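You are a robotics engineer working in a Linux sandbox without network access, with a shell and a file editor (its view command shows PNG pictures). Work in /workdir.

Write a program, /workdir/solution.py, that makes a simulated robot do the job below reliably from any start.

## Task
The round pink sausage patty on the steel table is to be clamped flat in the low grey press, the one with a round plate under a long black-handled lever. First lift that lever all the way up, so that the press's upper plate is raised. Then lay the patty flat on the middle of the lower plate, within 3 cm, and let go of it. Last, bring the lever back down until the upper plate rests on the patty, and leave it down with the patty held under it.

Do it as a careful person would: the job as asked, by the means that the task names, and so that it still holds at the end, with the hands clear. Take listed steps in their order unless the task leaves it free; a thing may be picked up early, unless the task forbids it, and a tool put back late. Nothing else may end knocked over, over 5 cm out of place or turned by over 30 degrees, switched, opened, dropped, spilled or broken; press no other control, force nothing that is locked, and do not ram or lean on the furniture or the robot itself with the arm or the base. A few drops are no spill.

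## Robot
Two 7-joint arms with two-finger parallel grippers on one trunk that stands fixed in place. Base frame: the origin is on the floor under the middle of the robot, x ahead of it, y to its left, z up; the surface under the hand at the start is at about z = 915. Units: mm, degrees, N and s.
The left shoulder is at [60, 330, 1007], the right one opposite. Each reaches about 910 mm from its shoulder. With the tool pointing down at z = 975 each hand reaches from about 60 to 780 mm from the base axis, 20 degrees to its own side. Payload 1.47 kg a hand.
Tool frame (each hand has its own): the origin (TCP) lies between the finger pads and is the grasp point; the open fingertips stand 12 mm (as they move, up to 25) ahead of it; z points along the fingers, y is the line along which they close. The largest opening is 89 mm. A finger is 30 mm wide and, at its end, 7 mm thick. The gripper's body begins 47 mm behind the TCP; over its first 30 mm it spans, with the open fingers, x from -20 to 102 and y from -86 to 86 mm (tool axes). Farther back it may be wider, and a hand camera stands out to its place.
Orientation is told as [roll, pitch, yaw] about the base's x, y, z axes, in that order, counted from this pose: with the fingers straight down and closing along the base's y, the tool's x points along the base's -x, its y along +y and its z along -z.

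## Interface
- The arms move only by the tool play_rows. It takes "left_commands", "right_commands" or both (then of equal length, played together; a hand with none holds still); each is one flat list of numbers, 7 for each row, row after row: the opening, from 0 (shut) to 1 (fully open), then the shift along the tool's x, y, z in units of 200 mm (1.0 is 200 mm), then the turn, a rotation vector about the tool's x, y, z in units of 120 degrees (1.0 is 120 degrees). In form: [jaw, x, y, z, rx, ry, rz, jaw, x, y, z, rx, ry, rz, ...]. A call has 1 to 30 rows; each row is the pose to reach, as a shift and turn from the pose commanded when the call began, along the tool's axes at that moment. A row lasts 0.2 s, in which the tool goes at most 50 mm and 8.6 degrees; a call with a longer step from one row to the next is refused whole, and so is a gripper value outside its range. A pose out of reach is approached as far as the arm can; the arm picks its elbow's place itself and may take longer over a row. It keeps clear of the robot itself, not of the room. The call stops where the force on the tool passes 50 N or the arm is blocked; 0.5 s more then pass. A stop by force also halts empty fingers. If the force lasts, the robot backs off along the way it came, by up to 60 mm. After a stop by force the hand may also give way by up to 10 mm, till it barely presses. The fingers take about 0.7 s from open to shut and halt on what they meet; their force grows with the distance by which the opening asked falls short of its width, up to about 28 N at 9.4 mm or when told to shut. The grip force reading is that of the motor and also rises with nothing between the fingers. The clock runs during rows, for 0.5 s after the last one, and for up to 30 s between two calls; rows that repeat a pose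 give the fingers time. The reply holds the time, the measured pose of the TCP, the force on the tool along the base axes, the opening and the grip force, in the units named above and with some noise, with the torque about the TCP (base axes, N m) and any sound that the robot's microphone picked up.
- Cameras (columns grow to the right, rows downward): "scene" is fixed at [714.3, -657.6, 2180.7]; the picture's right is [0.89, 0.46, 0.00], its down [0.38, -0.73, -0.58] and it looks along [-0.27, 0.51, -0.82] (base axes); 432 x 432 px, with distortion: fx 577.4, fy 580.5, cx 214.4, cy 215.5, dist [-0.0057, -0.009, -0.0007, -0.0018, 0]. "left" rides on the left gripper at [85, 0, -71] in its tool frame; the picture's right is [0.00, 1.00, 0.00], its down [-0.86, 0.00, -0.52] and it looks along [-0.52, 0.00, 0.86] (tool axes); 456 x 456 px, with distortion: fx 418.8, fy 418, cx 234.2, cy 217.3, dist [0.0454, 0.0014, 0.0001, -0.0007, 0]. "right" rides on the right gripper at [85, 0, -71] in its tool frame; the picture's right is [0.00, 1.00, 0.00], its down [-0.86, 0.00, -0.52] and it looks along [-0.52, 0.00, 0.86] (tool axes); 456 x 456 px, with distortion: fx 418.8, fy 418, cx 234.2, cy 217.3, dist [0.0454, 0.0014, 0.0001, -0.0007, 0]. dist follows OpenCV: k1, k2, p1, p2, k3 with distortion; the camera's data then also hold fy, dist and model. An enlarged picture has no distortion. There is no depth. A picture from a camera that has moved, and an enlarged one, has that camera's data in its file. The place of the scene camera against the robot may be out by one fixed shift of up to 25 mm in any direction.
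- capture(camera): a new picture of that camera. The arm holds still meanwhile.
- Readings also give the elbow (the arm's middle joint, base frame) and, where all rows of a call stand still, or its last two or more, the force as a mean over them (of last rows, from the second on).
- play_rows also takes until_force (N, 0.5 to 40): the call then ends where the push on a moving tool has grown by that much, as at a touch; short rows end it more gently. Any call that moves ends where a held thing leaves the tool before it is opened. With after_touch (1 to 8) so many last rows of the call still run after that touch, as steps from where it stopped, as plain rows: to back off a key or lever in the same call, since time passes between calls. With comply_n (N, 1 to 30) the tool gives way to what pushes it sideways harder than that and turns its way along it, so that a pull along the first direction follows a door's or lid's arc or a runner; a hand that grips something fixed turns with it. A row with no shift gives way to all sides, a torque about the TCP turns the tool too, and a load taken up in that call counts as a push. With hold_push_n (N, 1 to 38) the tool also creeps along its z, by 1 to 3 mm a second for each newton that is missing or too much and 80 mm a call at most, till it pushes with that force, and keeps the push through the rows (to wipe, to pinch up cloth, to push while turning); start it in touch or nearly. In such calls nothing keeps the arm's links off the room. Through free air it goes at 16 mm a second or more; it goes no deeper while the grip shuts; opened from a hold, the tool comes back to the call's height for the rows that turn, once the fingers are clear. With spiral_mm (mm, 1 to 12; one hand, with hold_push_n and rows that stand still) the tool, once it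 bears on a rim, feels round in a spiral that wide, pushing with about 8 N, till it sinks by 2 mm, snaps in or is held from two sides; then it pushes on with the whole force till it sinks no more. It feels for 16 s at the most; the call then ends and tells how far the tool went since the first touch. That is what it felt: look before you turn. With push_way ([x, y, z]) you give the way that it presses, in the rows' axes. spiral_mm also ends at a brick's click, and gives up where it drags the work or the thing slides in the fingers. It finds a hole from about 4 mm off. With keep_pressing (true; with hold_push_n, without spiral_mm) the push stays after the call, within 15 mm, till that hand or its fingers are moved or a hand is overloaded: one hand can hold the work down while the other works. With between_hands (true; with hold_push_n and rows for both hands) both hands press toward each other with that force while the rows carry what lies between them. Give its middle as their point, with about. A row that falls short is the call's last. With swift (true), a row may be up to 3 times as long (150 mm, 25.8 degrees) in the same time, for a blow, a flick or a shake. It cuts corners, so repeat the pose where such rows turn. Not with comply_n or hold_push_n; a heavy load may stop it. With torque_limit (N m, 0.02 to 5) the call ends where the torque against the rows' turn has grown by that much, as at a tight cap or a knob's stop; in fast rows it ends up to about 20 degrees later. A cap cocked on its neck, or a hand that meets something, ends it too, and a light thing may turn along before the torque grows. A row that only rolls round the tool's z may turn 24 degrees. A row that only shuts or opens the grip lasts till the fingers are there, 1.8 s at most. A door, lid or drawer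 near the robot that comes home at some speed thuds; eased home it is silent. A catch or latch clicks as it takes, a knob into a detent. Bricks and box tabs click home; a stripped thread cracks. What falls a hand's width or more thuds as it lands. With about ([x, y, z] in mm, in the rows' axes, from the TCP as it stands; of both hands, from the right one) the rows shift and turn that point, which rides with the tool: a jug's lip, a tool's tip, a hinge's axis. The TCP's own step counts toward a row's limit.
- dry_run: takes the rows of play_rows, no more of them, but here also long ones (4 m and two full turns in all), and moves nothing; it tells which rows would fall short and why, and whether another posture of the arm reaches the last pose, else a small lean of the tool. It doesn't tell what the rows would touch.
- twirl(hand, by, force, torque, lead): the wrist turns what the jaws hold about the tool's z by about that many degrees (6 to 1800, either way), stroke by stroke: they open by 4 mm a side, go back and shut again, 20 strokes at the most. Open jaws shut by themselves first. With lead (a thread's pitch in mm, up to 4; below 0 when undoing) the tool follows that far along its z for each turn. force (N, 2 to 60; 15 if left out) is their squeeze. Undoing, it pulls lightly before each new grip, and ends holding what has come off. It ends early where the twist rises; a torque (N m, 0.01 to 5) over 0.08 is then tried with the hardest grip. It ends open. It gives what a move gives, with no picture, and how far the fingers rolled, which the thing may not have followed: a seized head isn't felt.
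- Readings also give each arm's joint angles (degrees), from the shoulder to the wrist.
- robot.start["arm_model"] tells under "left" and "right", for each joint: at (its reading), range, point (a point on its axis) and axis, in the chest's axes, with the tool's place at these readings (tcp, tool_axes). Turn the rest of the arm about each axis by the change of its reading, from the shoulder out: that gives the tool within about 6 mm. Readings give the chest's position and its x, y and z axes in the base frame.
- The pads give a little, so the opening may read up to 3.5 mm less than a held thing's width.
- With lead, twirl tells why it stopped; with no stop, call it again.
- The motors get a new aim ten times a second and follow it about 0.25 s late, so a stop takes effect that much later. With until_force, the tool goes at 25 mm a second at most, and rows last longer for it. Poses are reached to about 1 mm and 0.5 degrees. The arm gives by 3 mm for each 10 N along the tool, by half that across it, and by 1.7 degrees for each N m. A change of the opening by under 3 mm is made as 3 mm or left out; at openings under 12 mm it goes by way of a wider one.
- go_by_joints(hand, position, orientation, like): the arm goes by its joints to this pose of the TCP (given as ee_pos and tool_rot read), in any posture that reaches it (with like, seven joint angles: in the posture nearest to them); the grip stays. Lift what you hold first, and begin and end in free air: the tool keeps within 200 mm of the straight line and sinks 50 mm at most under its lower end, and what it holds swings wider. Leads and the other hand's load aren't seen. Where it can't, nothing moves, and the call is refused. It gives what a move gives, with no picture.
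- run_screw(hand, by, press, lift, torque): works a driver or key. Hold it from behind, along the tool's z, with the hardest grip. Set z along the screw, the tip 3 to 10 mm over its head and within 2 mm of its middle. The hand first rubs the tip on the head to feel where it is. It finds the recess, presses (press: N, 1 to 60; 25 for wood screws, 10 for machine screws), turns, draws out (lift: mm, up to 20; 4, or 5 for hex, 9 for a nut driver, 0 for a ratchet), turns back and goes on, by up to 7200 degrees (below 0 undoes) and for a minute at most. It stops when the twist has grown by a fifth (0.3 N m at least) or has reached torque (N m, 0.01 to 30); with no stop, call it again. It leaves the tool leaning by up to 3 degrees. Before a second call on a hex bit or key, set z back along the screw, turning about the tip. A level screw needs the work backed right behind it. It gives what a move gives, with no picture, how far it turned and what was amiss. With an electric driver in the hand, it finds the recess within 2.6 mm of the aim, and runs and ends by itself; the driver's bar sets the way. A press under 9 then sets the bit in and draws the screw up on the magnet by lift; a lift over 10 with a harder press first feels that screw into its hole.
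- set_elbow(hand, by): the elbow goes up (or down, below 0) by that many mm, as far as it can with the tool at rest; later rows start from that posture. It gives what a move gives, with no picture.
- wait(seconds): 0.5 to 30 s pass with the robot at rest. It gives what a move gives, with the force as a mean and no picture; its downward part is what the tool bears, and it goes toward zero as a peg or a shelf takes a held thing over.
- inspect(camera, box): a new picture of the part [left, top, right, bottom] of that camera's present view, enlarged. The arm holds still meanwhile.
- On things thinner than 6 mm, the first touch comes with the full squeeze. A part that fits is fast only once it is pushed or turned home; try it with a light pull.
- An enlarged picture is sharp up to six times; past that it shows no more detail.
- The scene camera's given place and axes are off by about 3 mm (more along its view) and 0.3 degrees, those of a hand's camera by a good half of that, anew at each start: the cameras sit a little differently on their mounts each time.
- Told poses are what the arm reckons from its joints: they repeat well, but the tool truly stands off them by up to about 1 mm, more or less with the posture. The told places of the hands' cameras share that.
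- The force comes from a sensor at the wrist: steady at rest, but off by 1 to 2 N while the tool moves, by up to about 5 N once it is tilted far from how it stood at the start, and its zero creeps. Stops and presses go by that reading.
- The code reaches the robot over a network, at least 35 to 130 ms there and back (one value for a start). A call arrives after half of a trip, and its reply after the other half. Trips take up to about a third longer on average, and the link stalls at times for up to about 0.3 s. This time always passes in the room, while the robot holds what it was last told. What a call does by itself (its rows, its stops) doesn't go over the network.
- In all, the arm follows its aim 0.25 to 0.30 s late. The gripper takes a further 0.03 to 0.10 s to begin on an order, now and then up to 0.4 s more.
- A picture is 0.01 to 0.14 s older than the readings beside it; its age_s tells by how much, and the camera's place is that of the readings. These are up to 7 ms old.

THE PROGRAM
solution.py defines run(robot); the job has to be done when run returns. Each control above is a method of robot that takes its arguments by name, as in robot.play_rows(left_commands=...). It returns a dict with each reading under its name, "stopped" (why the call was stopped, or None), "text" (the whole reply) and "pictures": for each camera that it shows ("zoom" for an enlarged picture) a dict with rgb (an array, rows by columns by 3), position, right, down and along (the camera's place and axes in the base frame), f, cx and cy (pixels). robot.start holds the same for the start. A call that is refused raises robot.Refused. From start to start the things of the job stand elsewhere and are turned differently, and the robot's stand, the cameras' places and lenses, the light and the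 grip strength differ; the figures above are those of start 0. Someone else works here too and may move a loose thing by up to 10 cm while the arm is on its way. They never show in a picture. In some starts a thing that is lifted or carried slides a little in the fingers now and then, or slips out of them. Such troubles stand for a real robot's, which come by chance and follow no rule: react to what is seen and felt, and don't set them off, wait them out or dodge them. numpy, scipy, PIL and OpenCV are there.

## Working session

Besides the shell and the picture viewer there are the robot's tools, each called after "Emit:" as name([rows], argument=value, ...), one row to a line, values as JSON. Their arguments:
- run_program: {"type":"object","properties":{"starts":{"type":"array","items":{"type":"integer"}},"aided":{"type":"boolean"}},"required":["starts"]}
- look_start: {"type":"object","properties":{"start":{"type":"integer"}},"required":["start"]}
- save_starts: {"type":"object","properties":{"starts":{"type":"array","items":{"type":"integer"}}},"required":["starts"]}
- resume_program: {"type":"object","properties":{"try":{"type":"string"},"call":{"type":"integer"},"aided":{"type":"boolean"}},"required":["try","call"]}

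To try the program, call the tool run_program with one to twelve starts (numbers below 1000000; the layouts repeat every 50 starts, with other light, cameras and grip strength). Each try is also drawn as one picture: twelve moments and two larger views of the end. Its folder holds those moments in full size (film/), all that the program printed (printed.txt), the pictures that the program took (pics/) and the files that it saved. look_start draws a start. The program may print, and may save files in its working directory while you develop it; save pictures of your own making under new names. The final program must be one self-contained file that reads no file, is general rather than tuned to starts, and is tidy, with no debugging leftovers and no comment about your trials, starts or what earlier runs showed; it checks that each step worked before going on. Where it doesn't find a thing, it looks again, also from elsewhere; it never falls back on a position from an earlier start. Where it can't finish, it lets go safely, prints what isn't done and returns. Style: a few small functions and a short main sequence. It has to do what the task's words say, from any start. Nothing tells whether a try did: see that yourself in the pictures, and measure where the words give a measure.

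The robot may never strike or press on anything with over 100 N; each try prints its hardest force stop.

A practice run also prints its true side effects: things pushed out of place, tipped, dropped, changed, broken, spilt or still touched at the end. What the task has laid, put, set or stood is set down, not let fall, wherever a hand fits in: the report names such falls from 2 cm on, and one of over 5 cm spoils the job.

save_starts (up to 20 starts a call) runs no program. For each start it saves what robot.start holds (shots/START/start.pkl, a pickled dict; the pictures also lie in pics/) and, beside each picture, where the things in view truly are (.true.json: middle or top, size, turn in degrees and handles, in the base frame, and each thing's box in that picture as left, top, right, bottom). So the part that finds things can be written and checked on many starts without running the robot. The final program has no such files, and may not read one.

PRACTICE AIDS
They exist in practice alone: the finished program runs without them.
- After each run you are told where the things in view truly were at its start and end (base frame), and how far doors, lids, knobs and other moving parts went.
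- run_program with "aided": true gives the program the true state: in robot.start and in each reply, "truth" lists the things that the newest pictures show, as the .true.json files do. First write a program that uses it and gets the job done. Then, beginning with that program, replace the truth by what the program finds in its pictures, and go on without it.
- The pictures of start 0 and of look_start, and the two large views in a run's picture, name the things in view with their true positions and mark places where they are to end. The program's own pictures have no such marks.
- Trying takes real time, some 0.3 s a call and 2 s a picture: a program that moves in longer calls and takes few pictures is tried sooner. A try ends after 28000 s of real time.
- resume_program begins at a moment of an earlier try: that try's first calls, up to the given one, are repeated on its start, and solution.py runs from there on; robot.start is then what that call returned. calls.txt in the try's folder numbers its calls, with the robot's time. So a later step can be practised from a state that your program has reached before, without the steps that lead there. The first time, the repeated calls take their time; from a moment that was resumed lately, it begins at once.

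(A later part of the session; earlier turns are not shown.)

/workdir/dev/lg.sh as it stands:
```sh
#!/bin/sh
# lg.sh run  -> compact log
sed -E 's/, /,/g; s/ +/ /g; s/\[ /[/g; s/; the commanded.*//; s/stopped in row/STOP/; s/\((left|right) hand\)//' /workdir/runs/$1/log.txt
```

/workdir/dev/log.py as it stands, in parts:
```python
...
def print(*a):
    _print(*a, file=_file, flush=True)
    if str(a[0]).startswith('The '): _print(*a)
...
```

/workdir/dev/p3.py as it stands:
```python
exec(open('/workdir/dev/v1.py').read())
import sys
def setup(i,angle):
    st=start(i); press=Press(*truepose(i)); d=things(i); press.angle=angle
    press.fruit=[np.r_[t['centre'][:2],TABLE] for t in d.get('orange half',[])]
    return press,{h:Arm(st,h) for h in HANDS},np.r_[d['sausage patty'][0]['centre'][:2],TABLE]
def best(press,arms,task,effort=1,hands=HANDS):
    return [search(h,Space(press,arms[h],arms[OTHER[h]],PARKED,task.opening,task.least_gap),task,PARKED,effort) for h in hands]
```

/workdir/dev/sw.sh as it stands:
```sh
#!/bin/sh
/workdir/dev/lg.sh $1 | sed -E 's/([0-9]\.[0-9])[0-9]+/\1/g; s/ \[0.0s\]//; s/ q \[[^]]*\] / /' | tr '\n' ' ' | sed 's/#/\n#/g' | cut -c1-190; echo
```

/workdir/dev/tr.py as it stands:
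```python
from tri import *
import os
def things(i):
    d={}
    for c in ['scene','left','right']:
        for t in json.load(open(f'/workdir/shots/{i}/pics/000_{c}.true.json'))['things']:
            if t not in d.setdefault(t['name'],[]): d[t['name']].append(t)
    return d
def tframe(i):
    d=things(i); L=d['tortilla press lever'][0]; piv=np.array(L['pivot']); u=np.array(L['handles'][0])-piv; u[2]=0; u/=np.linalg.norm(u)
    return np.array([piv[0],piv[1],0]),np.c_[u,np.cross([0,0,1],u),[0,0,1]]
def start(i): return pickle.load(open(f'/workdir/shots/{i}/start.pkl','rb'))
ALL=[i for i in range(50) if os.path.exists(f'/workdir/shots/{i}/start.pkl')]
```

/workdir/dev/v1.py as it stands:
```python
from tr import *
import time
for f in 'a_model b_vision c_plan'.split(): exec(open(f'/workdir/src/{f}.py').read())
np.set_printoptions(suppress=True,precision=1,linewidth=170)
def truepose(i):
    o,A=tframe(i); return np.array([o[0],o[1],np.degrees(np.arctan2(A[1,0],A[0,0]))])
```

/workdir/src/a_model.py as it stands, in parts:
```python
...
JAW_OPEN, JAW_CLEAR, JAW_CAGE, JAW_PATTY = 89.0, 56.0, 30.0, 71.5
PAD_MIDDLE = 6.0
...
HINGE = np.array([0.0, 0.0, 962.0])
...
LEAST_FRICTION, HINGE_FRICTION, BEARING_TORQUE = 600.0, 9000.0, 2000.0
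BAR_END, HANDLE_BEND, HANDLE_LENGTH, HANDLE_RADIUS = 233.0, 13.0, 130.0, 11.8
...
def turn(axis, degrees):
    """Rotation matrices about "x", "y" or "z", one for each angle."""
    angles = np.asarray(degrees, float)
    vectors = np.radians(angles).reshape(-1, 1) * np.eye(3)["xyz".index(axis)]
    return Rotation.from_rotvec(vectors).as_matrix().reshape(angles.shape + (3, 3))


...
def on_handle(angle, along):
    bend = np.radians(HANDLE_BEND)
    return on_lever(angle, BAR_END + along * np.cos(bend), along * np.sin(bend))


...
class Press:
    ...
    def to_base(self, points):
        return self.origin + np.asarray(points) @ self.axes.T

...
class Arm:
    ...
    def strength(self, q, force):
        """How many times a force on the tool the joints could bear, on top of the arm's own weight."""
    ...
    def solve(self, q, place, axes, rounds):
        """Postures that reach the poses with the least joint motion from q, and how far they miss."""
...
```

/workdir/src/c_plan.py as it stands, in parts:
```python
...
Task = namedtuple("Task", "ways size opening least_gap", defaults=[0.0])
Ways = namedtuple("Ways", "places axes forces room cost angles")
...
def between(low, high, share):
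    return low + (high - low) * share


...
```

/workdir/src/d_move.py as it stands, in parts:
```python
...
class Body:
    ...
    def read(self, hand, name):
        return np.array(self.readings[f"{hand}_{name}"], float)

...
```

View /workdir/runs/027_start157/film.png

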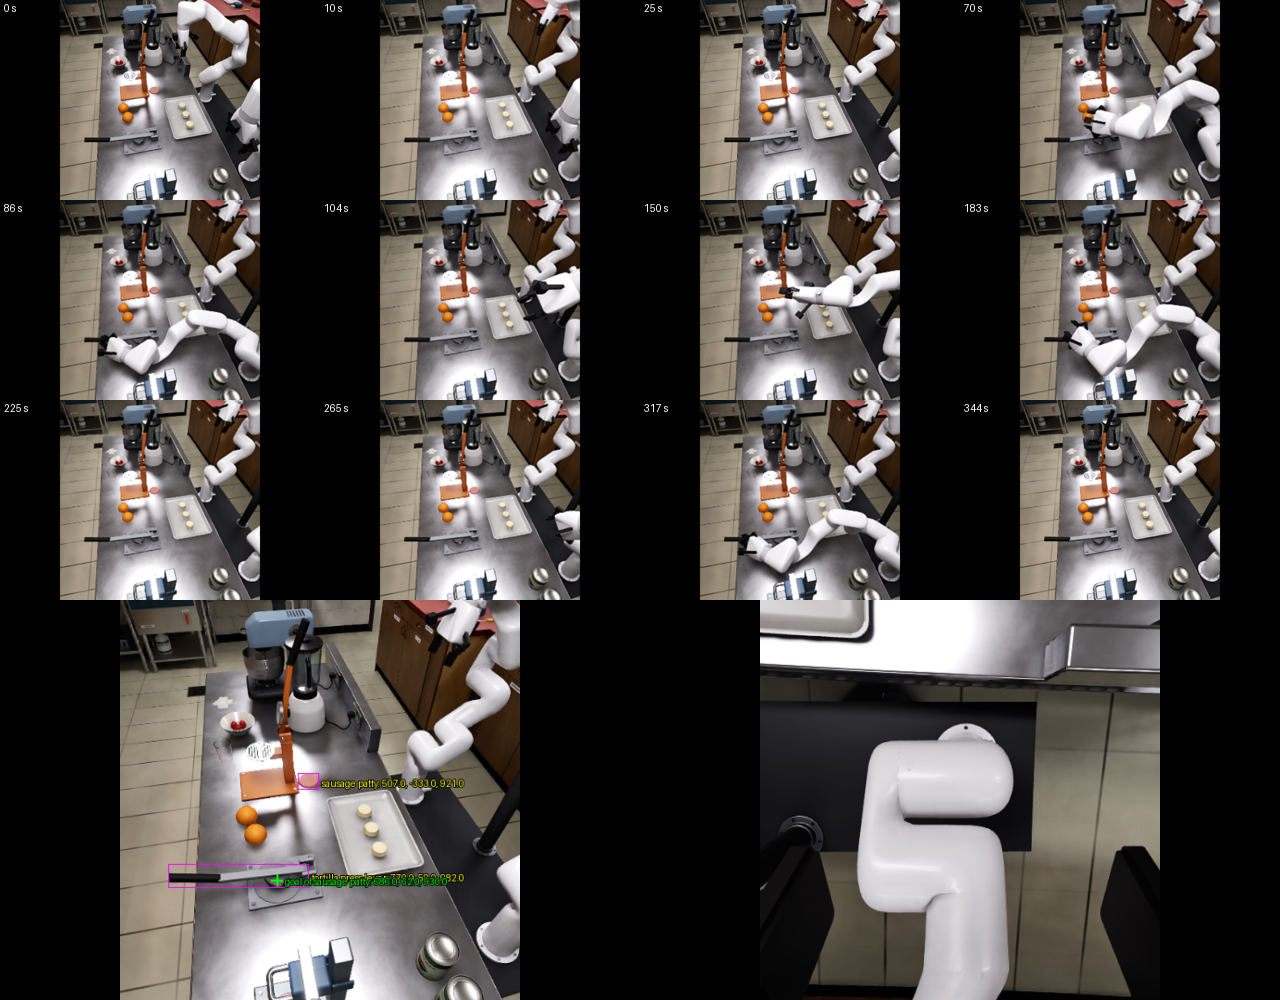

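```bash
cd /workdir && dev/sw.sh 027_start207 | grep -v go_b | cut -c1-200 | head -60; echo; dev/sw.sh 027_start157 | grep -v go_b | head -24; ls runs | tail -20
```

```text
#1 capture {'camera': 'scene'} >> fit_press Press [615.9 68.4 357. ] fruit [] [0.6s] >> search Plan left score 0.8 room 1.0 choice [43. 8. 77. 0.] [0.1s] >> search Plan right score 0.8 room 
#13 capture {'camera': 'left'} >> fit_press Press [606.5 65. 357.6] fruit [] [0.2s] >> note_fruit None [array([732.4,-130. , 915. ])] [0.1s] 
#17 capture {'camera': 'scene'} >> fit_press Press [615.8 68.8 356.9] fruit [] [0.2s] >> note_fruit None [array([728.9,-129.8, 915. ]),array([749.1,-217.6, 915. ])] [0.2s]  disc [505.6 -334.
#18 play n3 56.7 l [80.1,329.3,1355.5] [0.0,19.9,179.8] F [0.2,0.1,-0.7] op 56.1 0.0  
#26 play n6 72.2 l [860.7,58.8,991.1] [76.7,33.7,-142.0] F [-1.9,0.6,0.6] op 56.1 0.1  
#27 play n3 73.7 l [861.0,59.1,993.0] [76.9,34.1,-142.2] F [0.9,1.4,2.5] op 23.9 21.1  
#28 play n3 75.1 l [860.7,58.7,991.8] [76.9,33.3,-141.7] F [-1.2,0.4,0.1] op 29.6 0.1  
#29 play n3 77.3 l [858.1,68.5,1004.4] [77.4,38.0,-146.4] F [8.9,6.7,-21.5] op 35.7 11.1  >> feel_lever (5.4,6103.1) 
#30 play n3 80.9 l [839.7,58.9,1068.8] [82.4,44.7,-150.1] F [-2.1,0.2,0.6] op 30.0 0.2  >> feel_lever (22.2,-212.8) 
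#31 play n3 83.0 l [839.7,59.2,1070.0] [82.3,44.7,-150.1] F [-2.5,0.3,0.4] op 56.1 0.0  
#32 play n3 85.4 l [813.3,95.4,1074.2] [82.4,44.7,-150.1] F [-1.8,0.8,1.0] op 56.1 0.0  
#41 capture {'camera': 'scene'} >> lever_angle 4.5 >> search Plan left score 0.1 room 0.3 choice [45. 45. 1. 83. 43. 97. 80.] [0.6s] >> search Plan right score 0.0 room 0.0 choice [100. 41. 
#49 play n6 140.2 l [860.6,58.2,989.3] [76.7,33.2,-142.0] F [-1.6,0.7,0.3] op 56.1 0.0  
#50 play n3 141.8 l [859.9,57.1,991.5] [78.1,33.6,-142.0] F [-5.1,0.6,2.1] op 25.6 20.6  
#51 play n3 143.2 l [861.1,57.8,989.7] [76.8,32.6,-142.2] F [-2.3,0.3,0.5] op 30.0 0.6  
#52 play n3 145.4 l [858.4,68.0,1004.8] [77.2,37.3,-146.4] F [5.2,5.9,-21.4] op 35.3 10.8  >> feel_lever (5.5,6082.4) 
#53 play n3 148.1 l [840.5,60.0,1068.4] [82.3,44.2,-150.1] F [-2.1,0.5,0.3] op 29.6 0.0  >> feel_lever (21.9,67.8) 
#54 play n3 149.5 l [840.1,59.8,1068.5] [82.4,44.3,-150.1] F [-2.3,0.5,0.7] op 55.6 0.0  
#55 play n3 151.9 l [814.5,96.7,1072.5] [82.4,44.3,-150.0] F [-1.9,0.2,0.6] op 55.6 0.1  
#63 capture {'camera': 'scene'} >> lever_angle 4.5 >> search Plan left score 0.1 room 0.3 choice [37. 4. 7. 86. 20. 97. 97.] [0.7s] >> search Plan right score 0.0 room 0.0 choice [53. 50. 0.
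#71 play n6 209.3 l [860.4,57.7,990.0] [76.9,33.0,-142.0] F [-2.0,0.9,0.1] op 55.6 0.0  
#72 play n3 210.9 l [860.0,56.3,991.7] [78.0,33.6,-142.0] F [-1.7,-0.5,3.0] op 25.6 20.4  
#73 play n3 212.1 l [860.3,57.7,989.9] [76.7,32.6,-142.2] F [-2.2,0.3,0.7] op 30.4 0.1  
#74 play n3 214.3 l [858.5,68.0,1005.7] [77.7,37.3,-146.3] F [7.5,6.3,-21.3] op 35.7 11.3  >> feel_lever (5.7,6204.9) 
#75 play n3 216.5 l [839.5,56.9,1071.2] [81.5,44.2,-150.5] F [-0.5,0.6,-4.3] op 38.4 0.1  >> feel_lever (22.0,1356.2) 
#76 play n3 218.7 l [821.6,60.1,1103.3] [83.6,50.6,-154.3] F [-1.8,0.4,0.3] op 29.6 0.0  >> feel_lever (30.9,142.8) 
#77 play n3 220.3 l [821.5,60.9,1103.7] [83.7,50.6,-154.3] F [-1.8,0.6,0.8] op 55.6 0.1  
#78 play n2 221.9 l [808.7,82.0,1105.5] [83.7,50.6,-154.3] F [-2.2,0.1,0.9] op 55.6 0.0  
#86 capture {'camera': 'scene'} >> lever_angle 4.5 >> search Plan left score 0.1 room 0.2 choice [30. 1. 8. 84. 60. 97. 85.] [0.6s] >> search Plan right score 0.0 room 0.0 choice [67. 10. 3.
#94 play n6 277.8 l [861.5,57.6,990.4] [77.1,33.0,-141.6] F [-2.2,0.9,-0.1] op 55.6 0.1  
#95 play n3 279.8 l [861.4,56.2,992.7] [78.5,33.9,-141.5] F [-2.8,-0.3,2.9] op 24.4 20.6  
#96 play n3 281.2 l [861.4,57.2,990.4] [77.2,33.0,-141.8] F [-2.9,-1.0,1.3] op 30.4 1.0  
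#97 play n3 283.4 l [858.6,68.3,1005.8] [78.0,37.2,-145.7] F [6.2,5.8,-21.3] op 34.9 10.7  >> feel_lever (5.7,6351.5) 
#98 play n3 285.6 l [836.7,52.3,1087.9] [83.3,45.1,-149.6] F [-2.1,-0.5,4.5] op 29.6 0.2  >> feel_lever (26.9,-632.2) 
#99 play n3 287.0 l [841.4,60.2,1067.9] [82.8,43.8,-149.2] F [-1.5,0.4,0.6] op 55.6 0.1  
#100 play n4 289.6 l [812.0,101.0,1072.8] [82.8,43.9,-149.2] F [-1.7,0.2,0.4] op 55.6 0.1  
#107 capture {'camera': 'scene'} >> lever_angle 4.5 The patty is not clamped in the press: the lever stands at about 4 degrees,not at 100 



#1 capture {'camera': 'scene'} >> fit_press Press [621.7 47.4 357.4] fruit [] [0.5s] >> search Plan left score 0.8 room 1.0 choice [41. 11. 78. 0.] [0.1s] >> search Plan right score 0.8 room
#14 capture {'camera': 'left'} >> fit_press Press [609.5 65.6 357.5] fruit [] [0.2s] >> note_fruit None [array([731.2,-129.7, 915. ])] [0.1s] 
#18 capture {'camera': 'scene'} >> fit_press Press [621.3 47. 357.5] fruit [] [0.2s] >> note_fruit None [array([750.3,-218.3, 915. ]),array([730. ,-130.4, 915. ])] [0.2s]  disc [504.2 -336.1
#19 play n3 57.7 l [80.5,329.4,1355.2] [-0.1,20.0,179.9] F [0.0,0.4,-0.1] op 55.9 0.2  
#28 play n6 75.2 l [864.0,59.2,991.4] [77.1,33.5,-141.6] F [0.5,1.3,0.0] op 55.9 0.2  
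#29 play n3 76.8 l [863.6,57.8,992.1] [77.3,33.6,-141.6] F [0.1,-0.4,1.4] op 23.6 28.1  
#30 play n3 78.1 l [864.0,58.9,992.2] [77.3,33.6,-141.6] F [0.6,1.2,0.3] op 30.4 0.2  
#31 play n3 80.3 l [860.7,67.5,1001.5] [77.7,37.4,-146.0] F [11.1,6.4,-20.8] op 33.1 11.1  >> feel_lever (5.2,5928.7) 
#32 play n3 83.0 l [852.6,80.4,1010.2] [76.0,43.7,-151.2] F [3.2,5.1,-0.8] op 30.0 2.3 STOP 3 : the arm was blocked (hand on something outside) >> feel_lever (6.7,393.2) 
#33 play n5 86.1 l [860.9,72.0,1003.9] [77.9,38.5,-146.2] F [3.8,2.7,-3.5] op 30.4 2.1 STOP 5 : the arm was blocked (hand on something outside) >> feel_lever (5.5,1135.3) 
#34 play n3 88.8 l [861.4,71.6,1004.2] [77.9,38.1,-145.8] F [3.6,2.5,-3.8] op 30.4 2.1 STOP 3 : the arm was blocked (hand on something outside) >> feel_lever (5.6,1210.7) 
#35 play n3 91.4 l [861.2,71.4,1004.5] [77.8,38.5,-145.7] F [3.9,2.8,-4.2] op 30.8 2.3 STOP 3 : the arm was blocked (hand on something outside) >> feel_lever (5.6,1328.7) 
#36 play n4 93.0 l [862.4,57.5,997.0] [78.0,33.9,-141.9] F [0.9,2.0,-0.4] op 30.4 0.5  
#37 play n3 94.4 l [862.3,57.3,997.4] [78.0,33.9,-141.9] F [0.5,1.1,-0.1] op 55.5 0.0  
#38 play n6 98.4 l [802.8,116.5,1011.9] [78.0,33.9,-141.9] F [0.8,1.1,-0.2] op 55.5 0.0  
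#45 capture {'camera': 'scene'} >> lever_angle 5.5 >> search Plan left score 0.1 room 0.3 choice [1. 29. 12. 85. 22. 98. 86.] [0.6s] >> search Plan right score 0.0 room 0.0 choice [82. 15. 0
#58 play n6 160.9 l [863.3,58.3,993.4] [77.8,33.7,-141.4] F [0.5,1.5,0.3] op 55.5 0.1  
#59 play n3 162.5 l [863.3,58.0,993.5] [77.8,33.8,-141.4] F [0.9,2.0,0.3] op 23.6 28.2  
#60 play n3 164.0 l [863.3,58.0,993.5] [77.8,33.8,-141.4] F [0.3,1.5,0.2] op 30.4 0.1  
#61 play n4 166.2 l [861.3,67.8,1003.7] [77.4,38.1,-146.8] F [11.7,6.3,-21.1] op 33.4 11.1  >> feel_lever (5.6,6052.9) 
#62 play n3 168.9 l [851.8,81.7,1015.3] [75.5,44.3,-152.5] F [1.9,4.9,-1.1] op 30.4 1.6 STOP 3 : the arm was blocked (hand on something outside) >> feel_lever (7.6,411.1) 
#63 play n5 172.0 l [861.3,75.4,1009.0] [78.2,39.9,-146.3] F [7.7,1.3,-6.0] op 30.8 4.2 STOP 5 : the arm was blocked (hand on something outside) >> feel_lever (6.2,1994.4) 
#64 play n4 174.3 l [861.7,73.3,1010.4] [78.4,39.1,-145.7] F [18.6,10.7,-21.2] op 34.6 13.7  >> feel_lever (6.2,6564.3) 
020_start43
020_start44
020_start45
020_start46
020_start47
020_start48
021_start123
022_start123
023_start123
024_start107
025_start123
026_start107
027_start130
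027_start141
027_start157
027_start173
027_start207
027_start64
027_start76
027_start91
```

```bash
cd /workdir && dev/lg.sh 027_start130 | grep -n -E "work_lever|lever_angle|plan_move|lift_patty|is_clamped"; dev/sw.sh 027_start130 | grep -v go_b | awk -F'[# ]' '$2>135' | cut -c1-170 | head -70
```

```text
107:>> work_lever True angle 100.3 [12.5s]
109:>> lever_angle 105.5 [0.0s]
128:>> plan_move (carry_task,[484.1 371.7 915. ],Plan left score 0.35 room 1.00 choice [87. 82. 95. 53. 59. 92. 29. 30.] q [6. -8. 47. 133. 13. 14. -7.]) [29.7s]
149:>> lift_patty False [0.0s]
171:>> plan_move (carry_task,[484.1 371.7 915. ],Plan left score 0.34 room 0.65 choice [35. 19. 100. 31. 67. 0. 95. 55.] q [-91. -41. 110. 78. 54. 91. 78.]) [33.6s]
188:>> lift_patty True [0.0s]
210:>> plan_move (carry_task,[484.1 371.7 915. ],Plan left score 0.45 room 1.00 choice [30. 38. 67. 46. 42. 94. 50. 77.] q [-67. -30. 98. 104. 42. 55. 151.]) [24.6s]
227:>> lift_patty True [0.0s]
241:>> plan_move (carry_task,[651. 218.3 930. ],Plan left score 0.61 room 0.67 choice [43. 29. 35. 0. 56. 69. 26. 100.] q [-42. -19. 39. 123. 20. 73. 84.]) [9.5s]
258:>> lift_patty True [0.0s]
373:>> work_lever True angle 0.3 [8.7s]
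375:>> lever_angle 16.5 [0.0s]
400:>> work_lever False angle 16.5 [6.3s]
402:>> lever_angle 16.5 [0.0s]
428:>> work_lever False angle 16.5 [6.8s]
430:>> lever_angle 16.5 [0.0s]
459:>> work_lever False angle 16.5 [7.1s]
461:>> lever_angle 16.5 [0.0s]
#153 play n6 379.5 l [489.4,206.1,1280.1] [-143.7,51.8,-29.6] F [0.2,-0.4,-0.3] op 56.0 0.1  
#154 play n3 381.1 l [489.9,206.5,1280.4] [-143.7,51.8,-29.4] F [3.6,0.4,1.1] op 23.5 28.3  
#155 play n3 382.5 l [489.0,206.2,1280.4] [-143.7,51.8,-29.4] F [0.3,0.0,-0.3] op 30.5 0.1  
#156 play n6 385.2 l [532.3,206.5,1287.2] [-153.2,57.0,-38.9] F [-20.2,-3.0,-7.0] op 34.4 10.4  >> feel_lever (94.0,7002.0) 
#157 play n6 387.8 l [583.1,211.4,1289.6] [-167.7,61.3,-51.6] F [-20.7,-3.3,-4.3] op 34.4 11.4  >> feel_lever (85.1,6910.3) 
#158 play n6 390.4 l [633.9,215.9,1283.9] [174.7,63.7,-67.3] F [-20.9,-3.4,-3.6] op 33.9 11.1  >> feel_lever (76.1,6688.2) 
#159 play n6 393.3 l [683.2,220.7,1270.2] [155.7,63.7,-84.5] F [-21.2,-4.4,-1.3] op 34.4 11.3  >> feel_lever (67.2,6609.4) 
#160 play n6 395.9 l [728.9,224.6,1250.4] [138.0,61.5,-99.6] F [-20.6,-4.6,1.4] op 33.9 10.6  >> feel_lever (58.5,6382.6) 
#161 play n6 398.6 l [770.8,227.9,1223.7] [123.9,57.0,-111.2] F [-19.7,-5.1,5.1] op 33.9 10.5  >> feel_lever (49.9,6391.7) 
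#162 play n6 401.2 l [808.3,231.2,1190.8] [112.9,52.0,-119.3] F [-19.2,-5.7,7.1] op 33.9 10.5  >> feel_lever (41.2,6291.3) 
#163 play n6 403.8 l [840.1,234.1,1152.5] [103.6,46.1,-125.5] F [-16.0,-5.8,10.7] op 33.9 10.3  >> feel_lever (32.6,6120.4) 
#164 play n6 406.5 l [865.1,236.3,1110.8] [96.2,39.6,-129.6] F [-14.2,-5.6,13.4] op 33.9 10.3  >> feel_lever (24.2,6212.0) 
#165 play n6 409.1 l [884.0,237.9,1064.7] [89.5,33.3,-132.5] F [-9.1,-5.9,16.2] op 33.9 10.1  >> feel_lever (15.5,6129.4) 
#166 play n6 411.8 l [895.5,238.7,1018.0] [83.6,26.4,-134.1] F [-0.3,-6.0,19.3] op 33.9 10.1  >> feel_lever (7.2,6349.8) 
#167 play n3 413.1 l [898.2,238.9,998.8] [81.5,23.9,-134.4] F [3.1,-6.2,18.9] op 33.6 9.2  >> feel_lever (3.8,6121.0) 
#168 play n3 414.3 l [898.2,238.6,996.7] [81.0,23.5,-134.4] F [3.3,-6.2,19.5] op 33.9 9.9  >> feel_lever (3.6,6305.2) 
#169 play n3 415.5 l [898.0,238.8,992.5] [80.6,23.1,-134.9] F [2.9,-6.2,19.3] op 33.9 9.2  >> feel_lever (2.8,6265.0) 
#170 play n3 416.7 l [898.2,238.7,988.9] [80.3,23.0,-134.8] F [3.6,-6.5,19.4] op 33.6 9.3  >> feel_lever (2.2,6286.2) 
#171 play n3 417.9 l [898.9,238.7,985.5] [80.4,22.3,-134.6] F [3.2,-6.5,19.6] op 33.9 9.9  >> feel_lever (1.6,6381.7) 
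#172 play n3 419.1 l [898.8,238.8,983.0] [79.8,22.0,-134.9] F [2.4,-6.0,20.1] op 33.9 10.3  >> feel_lever (1.2,6566.1) 
#173 play n3 420.3 l [898.5,238.4,980.3] [79.4,21.6,-134.8] F [4.1,-5.8,21.0] op 33.9 10.5  >> feel_lever (0.8,6812.0) 
#174 play n3 421.5 l [898.5,238.6,978.6] [79.1,21.2,-134.7] F [0.7,-5.6,22.3] op 34.4 10.9  >> feel_lever (0.5,7301.5) 
#175 play n3 422.7 l [898.6,238.5,977.7] [79.0,20.9,-134.8] F [3.5,-5.4,24.4] op 34.7 11.8  >> feel_lever (0.4,7931.6) 
#176 play n3 424.4 l [899.1,237.0,979.6] [79.2,20.7,-134.8] F [-1.1,-0.6,2.8] op 30.8 1.0 STOP 3 : the arm was blocked (hand on something outside) >> feel_lever (0.5,1025
#177 play n4 425.9 l [895.4,247.5,985.4] [81.0,24.2,-134.2] F [-1.2,-2.4,3.5] op 31.1 2.4  >> feel_lever (0.7,1291.4) 
#178 play n3 427.1 l [895.4,247.4,985.1] [81.1,23.8,-133.9] F [-2.4,-2.5,6.2] op 31.6 3.4  >> feel_lever (0.7,2206.9) 
#179 play n3 428.3 l [895.5,247.6,984.7] [80.8,23.7,-134.2] F [-3.7,-1.8,8.4] op 31.9 4.8  >> feel_lever (0.7,2959.3) 
#180 play n3 429.5 l [895.6,247.5,984.4] [80.8,23.4,-134.0] F [-4.3,-1.9,10.7] op 32.5 6.4  >> feel_lever (0.7,3729.5) 
#181 play n3 430.7 l [895.5,247.2,983.8] [80.5,23.1,-134.0] F [-5.3,-2.0,13.1] op 32.8 7.3  >> feel_lever (0.6,4533.8) 
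#182 play n3 431.9 l [895.5,247.2,983.3] [80.5,22.8,-133.9] F [-5.5,-2.4,15.0] op 33.3 8.7  >> feel_lever (0.6,5161.5) 
#183 play n3 433.1 l [895.6,247.4,982.8] [80.4,22.4,-134.0] F [-6.6,-2.2,17.4] op 33.6 9.1  >> feel_lever (0.5,5975.1) 
#184 play n3 434.3 l [896.1,246.9,982.3] [80.4,22.2,-134.0] F [-7.2,-2.4,19.8] op 33.9 11.0  >> feel_lever (0.5,6773.7) 
#185 play n3 435.5 l [896.4,246.4,981.1] [80.0,21.9,-134.2] F [-6.8,-2.5,22.2] op 34.4 11.8  >> feel_lever (0.3,7542.7) 
#186 play n3 436.7 l [896.2,246.5,980.6] [79.8,21.8,-134.2] F [-4.8,-2.1,23.9] op 34.7 12.2  >> feel_lever (0.3,8060.1) 
#187 play n3 437.9 l [896.3,246.4,979.9] [79.6,21.2,-134.4] F [-6.1,-2.1,26.5] op 35.3 13.4  >> feel_lever (0.2,8933.7) 
#188 play n3 439.9 l [895.3,249.2,984.9] [80.7,24.1,-134.2] F [0.5,-1.8,2.0] op 30.8 0.5  
#189 play n3 441.3 l [895.0,250.0,983.9] [80.7,24.1,-134.2] F [0.3,-0.1,-0.1] op 56.0 0.1  
#190 play n6 445.3 l [830.3,304.3,996.0] [80.8,24.1,-134.2] F [0.5,-0.1,0.1] op 56.0 0.0  
#198 capture {'camera': 'scene'} >> lever_angle 16.5 >> search Plan left score 0.5 room 0.9 choice [64. 2. 30. 20. 31. 0. 67.] [0.6s] >> search Plan right score -0.7 room
#207 play n6 487.5 l [875.6,247.2,1077.3] [97.7,32.8,-128.0] F [0.5,0.1,0.1] op 56.0 0.1  
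#208 play n3 489.1 l [875.1,247.2,1076.6] [97.7,32.8,-128.0] F [0.6,-0.2,0.0] op 12.0 0.0  
#209 play n3 490.7 l [875.1,247.2,1076.6] [97.6,32.8,-128.0] F [0.7,-0.2,0.0] op 56.3 0.0  
#210 play n6 494.7 l [813.0,304.0,1067.1] [97.7,32.8,-128.0] F [0.4,-0.4,-0.2] op 56.3 0.1  
#219 capture {'camera': 'scene'} >> lever_angle 16.5 >> search Plan left score 0.5 room 0.7 choice [17. 11. 100. 81. 95. 82. 47.] [0.8s] >> search Plan right score -0.7 r
#228 play n6 530.9 l [875.1,246.3,1076.3] [97.3,33.3,-127.7] F [0.7,-0.2,-0.2] op 56.3 0.1  
#229 play n3 532.5 l [875.0,246.0,1076.3] [97.3,33.3,-127.7] F [0.5,-0.3,-0.1] op 12.0 0.0  
#230 play n3 534.1 l [875.0,246.0,1076.3] [97.3,33.3,-127.7] F [0.5,-0.2,-0.2] op 56.0 0.0  
#231 play n6 538.3 l [812.2,302.6,1067.4] [97.3,33.2,-127.7] F [0.6,-0.2,-0.3] op 56.0 0.0  
#241 capture {'camera': 'scene'} >> lever_angle 16.5 >> search Plan left score 0.6 room 0.7 choice [21. 3. 100. 83. 84. 84. 48.] [0.7s] >> search Plan right score -0.8 ro
#255 play n6 582.5 l [875.8,247.3,1076.5] [97.6,33.4,-127.1] F [0.5,-0.1,0.3] op 56.0 0.0  
#256 play n3 584.1 l [875.8,247.0,1076.9] [98.0,33.2,-126.9] F [0.8,0.0,0.1] op 12.0 0.1  
#257 play n3 585.7 l [875.8,247.0,1076.9] [98.0,33.2,-126.9] F [0.7,-0.1,0.1] op 55.7 0.0  
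#258 play n6 589.8 l [811.5,302.8,1067.5] [98.0,33.2,-126.9] F [0.4,-0.4,0.1] op 55.7 0.1  
#266 capture {'camera': 'scene'} >> lever_angle 16.5 The patty is not clamped in the press: the lever stands at about 16 degrees,not at 1 
```

```bash
cd /workdir && ls runs/027_start130/pics | tail -20; dev/lg.sh 027_start130 | grep fit_press; ls dev; cat dev/pk.py
```

```text
131_left.json
131_left.png
133_left.json
133_left.png
141_left.json
141_left.png
146_left.json
146_left.png
148_left.json
148_left.png
157_left.json
157_left.png
233_scene.json
233_scene.png
256_scene.json
256_scene.png
279_scene.json
279_scene.png
305_scene.json
305_scene.png
>> fit_press None [0.8s]
>> fit_press Press [571.8 211.7 6.5] fruit [] [0.3s]
>> fit_press Press [571.5 210. 6. ] fruit [] [0.2s]
>> fit_press Press [579. 215.7 6.1] fruit [] [0.2s]
cmpq.py
col.py
d41.py
data013.pkl
e1.py
e2.py
e3.py
e4.py
e5.py
e6.py
e7.py
e8.py
e9.py
ev.py
ev2.py
ev3.py
ev3r.py
fp.py
kin.py
l1.py
lag.py
lg.sh
lib0.py
log.py
ov41.py
p1.py
p10.py
p2.py
p3.py
p4.py
p5.py
p6.py
p7.py
p8.py
p9.py
pk.py
scenefit0.pkl
scenefit1.pkl
sheet.py
sub.py
sw.sh
t1.py
t2.py
t3.py
t4.py
t5.py
t6.py
t7.py
t8.py
t9.py
tq.py
tr.py
tri.py
v1.py
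v10.py
v2.py
v2a.txt
v2b.txt
v3.py
v4.py
v5.py
v6.py
v6a.txt
v6b.txt
v7.py
v8.py
v9.py
from p3 import *
import glob
ims=[]
for a in sys.argv[1:]:
    r,n=a.split(':'); pic=load(glob.glob(f'/workdir/runs/{r}/pics/{n}_*.png')[0])
    ims.append(np.vstack([pic['rgb'],np.repeat((pinkness(pic)*255).astype(np.uint8)[...,None],3,2)]))
ims=[cv2.resize(i,(380,760)) for i in ims]
cv2.imwrite('/workdir/pics/x.png',np.hstack(ims)[:,:,::-1])
```

View /workdir/runs/027_start130/film.png

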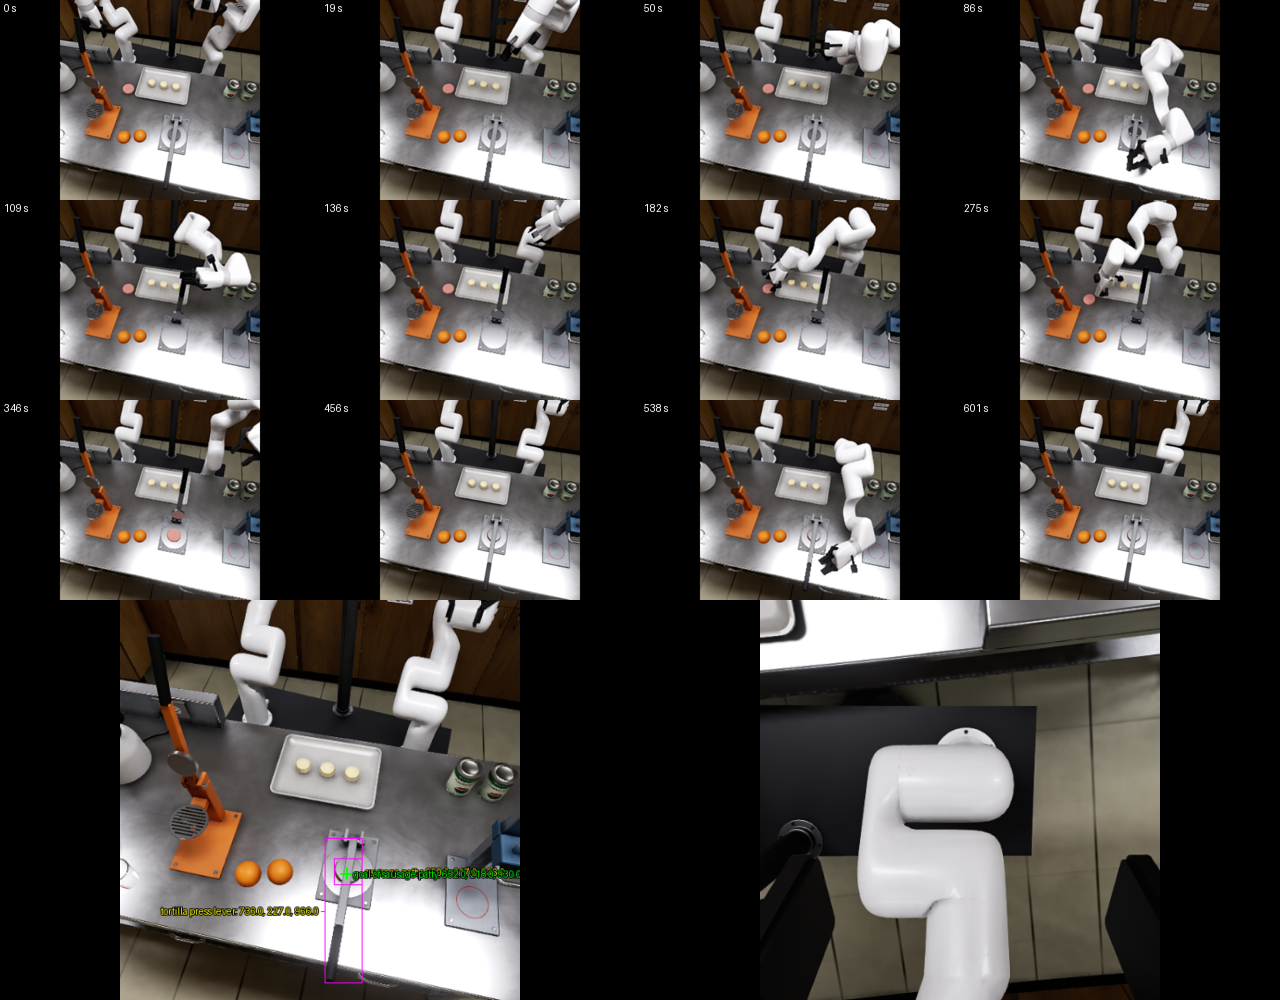

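```bash
cd /workdir && cat dev/p3.py | head -30; cat > dev/fr.py <<'E'
import re,glob,numpy as np
for d in sorted(glob.glob('/workdir/runs/0[12]*_start*')):
    n=int(d.split('/')[-1][:3])
    if n<17 or 21<=n<=26: continue
    try: t=open(d+'/log.txt').read()
    except: continue
    t=t.split('>> work_lever True')[0]
    v=np.array([[float(a),float(b)] for a,b in re.findall(r'feel_lever \(([-\d.e]+), ([-\d.e]+)\)',t)])
    if not len(v): continue
    f=lambda lo,hi:(np.round(np.median(v[(v[:,0]>lo)&(v[:,0]<hi),1])) if ((v[:,0]>lo)&(v[:,0]<hi)).any() else None)
    print(d.split('/')[-1],f(8,25),f(25,60),f(60,92),end=' | ')
E
python3 dev/fr.py
```

```text
exec(open('/workdir/dev/v1.py').read())
import sys
def setup(i,angle):
    st=start(i); press=Press(*truepose(i)); d=things(i); press.angle=angle
    press.fruit=[np.r_[t['centre'][:2],TABLE] for t in d.get('orange half',[])]
    return press,{h:Arm(st,h) for h in HANDS},np.r_[d['sausage patty'][0]['centre'][:2],TABLE]
def best(press,arms,task,effort=1,hands=HANDS):
    return [search(h,Space(press,arms[h],arms[OTHER[h]],PARKED,task.opening,task.least_gap),task,PARKED,effort) for h in hands]
018_start13 6854.0 6538.0 6114.0 | 018_start14 5732.0 5507.0 4947.0 | 018_start15 5978.0 5803.0 5408.0 | 018_start16 6686.0 6466.0 5928.0 | 018_start17 5396.0 5273.0 4672.0 | 018_start18 6044.0 5909.0 5381.0 | 018_start19 6941.0 6846.0 6571.0 | 018_start41 3222.0 3004.0 2687.0 | 019_start20 4955.0 4681.0 4430.0 | 019_start21 3163.0 3096.0 2666.0 | 019_start24 7309.0 6917.0 6646.0 | 019_start25 5020.0 4864.0 4388.0 | 019_start26 6322.0 6206.0 5622.0 | 019_start27 6845.0 6681.0 6199.0 | 019_start28 3838.0 3691.0 3409.0 | 019_start29 5995.0 5737.0 5257.0 | 019_start31 5743.0 5611.0 5300.0 | 019_start33 7126.0 6928.0 6428.0 | 019_start34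 3892.0 4103.0 3712.0 | 019_start35 4065.0 3876.0 3552.0 | 020_start107 5042.0 5237.0 None | 020_start123 7951.0 7819.0 7140.0 | 020_start38 3507.0 3250.0 2939.0 | 020_start39 6286.0 6277.0 6094.0 | 020_start40 5992.0 5721.0 5131.0 | 020_start42 4440.0 4265.0 3995.0 | 020_start43 7436.0 7215.0 6888.0 | 020_start44 5111.0 4990.0 4470.0 | 020_start45 6817.0 6774.0 6101.0 | 020_start46 5979.0 5593.0 4977.0 | 020_start47 7381.0 7231.0 6771.0 | 020_start48 4468.0 4401.0 4130.0 | 027_start130 7941.0 7960.0 6954.0 | 027_start141 4653.0 4427.0 4233.0 | 027_start157 771.0 31.0 None | 027_start173 3233.0 2985.0 2555.0 | 027_start207 68.0 -245.0 None | 027_start64 4664.0 4501.0 3981.0 | 027_start76 4887.0 4881.0 4492.0 | 027_start91 7366.0 7173.0 6713.0 | 
```

```bash
cd /workdir/dev && cat v1.py | head -40; cat > p11.py <<'E'
from p3 import *
def gen_poses(press, choices, angles, rmax, smax, amin):
    side, flip, along, slant_a, slant_b, roll_a, roll_b = choices.T[..., None]
    shares = (angles-angles.min()) / max(np.ptp(angles),1)
    slant = between(-smax, smax, between(slant_a, slant_b, shares))
    roll = between(-rmax, rmax, between(roll_a, roll_b, shares))
    crosswise = turn("x", 90 + 180 * (side > 0.5)) @ turn("z", 180 * (flip > 0.5))
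    axes = press.axes @ turn("y", -angles - HANDLE_BEND) @ turn("x", roll) @ turn("z", slant) @ crosswise
    places = press.to_base(on_handle(angles, between(amin, HANDLE_LENGTH - 20, along)))
    return places - PAD_MIDDLE * axes[..., 2], axes
def task(press, goal, rmax, smax, amin, fixed):
    angles = between(press.angle, goal, np.r_[0, 0, np.linspace(0, 1, 7), 1, 1])
    back = np.r_[90, 45, np.zeros(7), 45, 90]
    def ways(choices):
        if fixed: choices=choices[:,[0,1,2,3,3,5,5]]
        places, axes = gen_poses(press, choices, angles, rmax, smax, amin)
        onward = np.cross(places - press.to_base(HINGE), press.axes[:, 1]) * np.sign(goal - press.angle)
        forces = -HINGE_FRICTION * onward / (onward ** 2).sum(2, keepdims=True) * (back == 0)[:, None]
        cost=np.zeros(len(choices))
        return Ways(places - back[:, None] * axes[..., 2], axes, forces, np.ones_like(cost), cost, angles)
    return Task(ways, 7, JAW_CLEAR)
for i in (7,23,30):
  press,arms,patty=setup(i,5.0); press.patty=patty
  for goal,rmax,smax,fixed in ((100,32,60,0),(30,32,60,1),(30,50,75,1),(30,70,75,1),(30,120,75,1),(100,120,75,1),(100,120,75,0)):
    t=task(press,goal,rmax,smax,20,fixed)
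    out=[]
    for p in best(press,arms,t,4):
        w=t.ways(p.choice[None]); q=p.q[None]; s=[]
        for k in range(len(w.angles)):
            q,_=arms[p.hand].solve(q,w.places[:,k],w.axes[:,k],8)
            if 2<=k<9: s.append(arms[p.hand].strength(q,w.forces[:,k])[0]*9)
        c=p.choice
        out.append(f'{p.hand[0]} room {p.room:.2f} along {between(20,110,c[2]):.0f} slant {between(-smax,smax,c[3]):.0f} roll {between(-rmax,rmax,c[5]):.0f} Nm {s[0]:.1f} {min(s):.1f} {s[-1]:.1f}')
    print(i,goal,rmax,smax,fixed,' | '.join(out),flush=True)
E
python3 p11.py
```

```text
from tr import *
import time
for f in 'a_model b_vision c_plan'.split(): exec(open(f'/workdir/src/{f}.py').read())
np.set_printoptions(suppress=True,precision=1,linewidth=170)
def truepose(i):
    o,A=tframe(i); return np.array([o[0],o[1],np.degrees(np.arctan2(A[1,0],A[0,0]))])
7 100 32 60 0 l room 0.43 along 20 slant 39 roll 32 Nm 5.9 5.9 29.6 | r room 0.18 along 20 slant -41 roll -32 Nm 4.3 4.3 22.8
7 30 32 60 1 l room 0.34 along 20 slant 37 roll 32 Nm 5.3 5.3 8.4 | r room 0.11 along 20 slant -33 roll -32 Nm 3.9 3.9 6.7
7 30 50 75 1 l room 0.44 along 20 slant 36 roll 50 Nm 5.9 5.9 6.0 | r room 0.15 along 20 slant -37 roll -50 Nm 4.1 4.1 6.3
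7 30 70 75 1 l room 0.44 along 20 slant 35 roll 55 Nm 5.9 5.9 5.9 | r room 0.15 along 20 slant -38 roll -52 Nm 4.1 4.1 6.3
7 30 120 75 1 l room 0.44 along 20 slant 36 roll 50 Nm 5.9 5.9 6.0 | r room 0.15 along 20 slant -38 roll -52 Nm 4.1 4.1 6.3
7 100 120 75 1 l room 0.23 along 25 slant 36 roll 27 Nm 4.6 4.6 22.0 | r room 0.04 along 20 slant -32 roll -25 Nm 3.4 3.4 24.9
7 100 120 75 0 l room 0.45 along 20 slant 36 roll 50 Nm 6.0 6.0 24.8 | r room 0.19 along 20 slant -40 roll -36 Nm 4.3 4.3 23.6
23 100 32 60 0 l room 0.64 along 41 slant 38 roll 29 Nm 7.3 7.3 36.9 | r room -0.82 along 21 slant -39 roll -11 Nm 2.6 2.6 38.4
23 30 32 60 1 l room 0.64 along 28 slant 37 roll 30 Nm 7.4 7.4 9.3 | r room -0.81 along 20 slant -44 roll -10 Nm 5.2 3.7 3.7
23 30 50 75 1 l room 0.83 along 21 slant 32 roll 50 Nm 8.4 8.4 10.0 | r room -0.81 along 20 slant -50 roll -4 Nm 2.6 2.6 2.8
23 30 70 75 1 l room 0.85 along 20 slant 31 roll 54 Nm 8.6 8.6 9.0 | r room -0.82 along 20 slant -71 roll -28 Nm 2.6 2.6 2.7
23 30 120 75 1 l room 0.88 along 20 slant -30 roll -103 Nm 8.8 8.8 11.8 | r room -0.81 along 20 slant -38 roll -30 Nm 2.7 2.7 3.4
23 100 120 75 1 l room 0.50 along 58 slant 40 roll 26 Nm 6.3 6.3 24.2 | r room -0.82 along 21 slant -56 roll -1 Nm 2.5 2.5 19.2
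23 100 120 75 0 l room 0.88 along 20 slant 30 roll 80 Nm 8.7 8.7 31.8 | r room -0.82 along 21 slant -52 roll -56 Nm 2.6 2.6 19.8
30 100 32 60 0 l room 0.72 along 73 slant 39 roll 25 Nm 7.7 7.7 33.6 | r room -0.67 along 20 slant -36 roll -17 Nm 2.9 2.9 10.2
30 30 32 60 1 l room 0.65 along 52 slant 38 roll 29 Nm 7.4 7.4 11.4 | r room -0.66 along 20 slant -36 roll -30 Nm 3.0 3.0 3.1
30 30 50 75 1 l room 0.93 along 21 slant 31 roll 50 Nm 9.4 9.4 12.9 | r room -0.66 along 20 slant -40 roll -40 Nm 2.8 2.7 3.2
30 30 70 75 1 l room 0.94 along 20 slant 30 roll 70 Nm 9.8 9.8 11.6 | r room -0.66 along 20 slant -40 roll -20 Nm 2.7 2.6 3.8
30 30 120 75 1 l room 0.93 along 20 slant 29 roll 99 Nm 9.5 9.5 10.8 | r room -0.66 along 20 slant -45 roll -11 Nm 3.2 3.2 3.7
30 100 120 75 1 l room 0.56 along 66 slant 40 roll 22 Nm 6.7 6.7 26.7 | r room -0.66 along 20 slant -70 roll -7 Nm 18.4 4.6 25.3
30 100 120 75 0 l room 0.93 along 22 slant 25 roll 93 Nm 9.2 9.2 29.1 | r room -0.67 along 21 slant -53 roll -60 Nm 3.0 3.0 14.3
```

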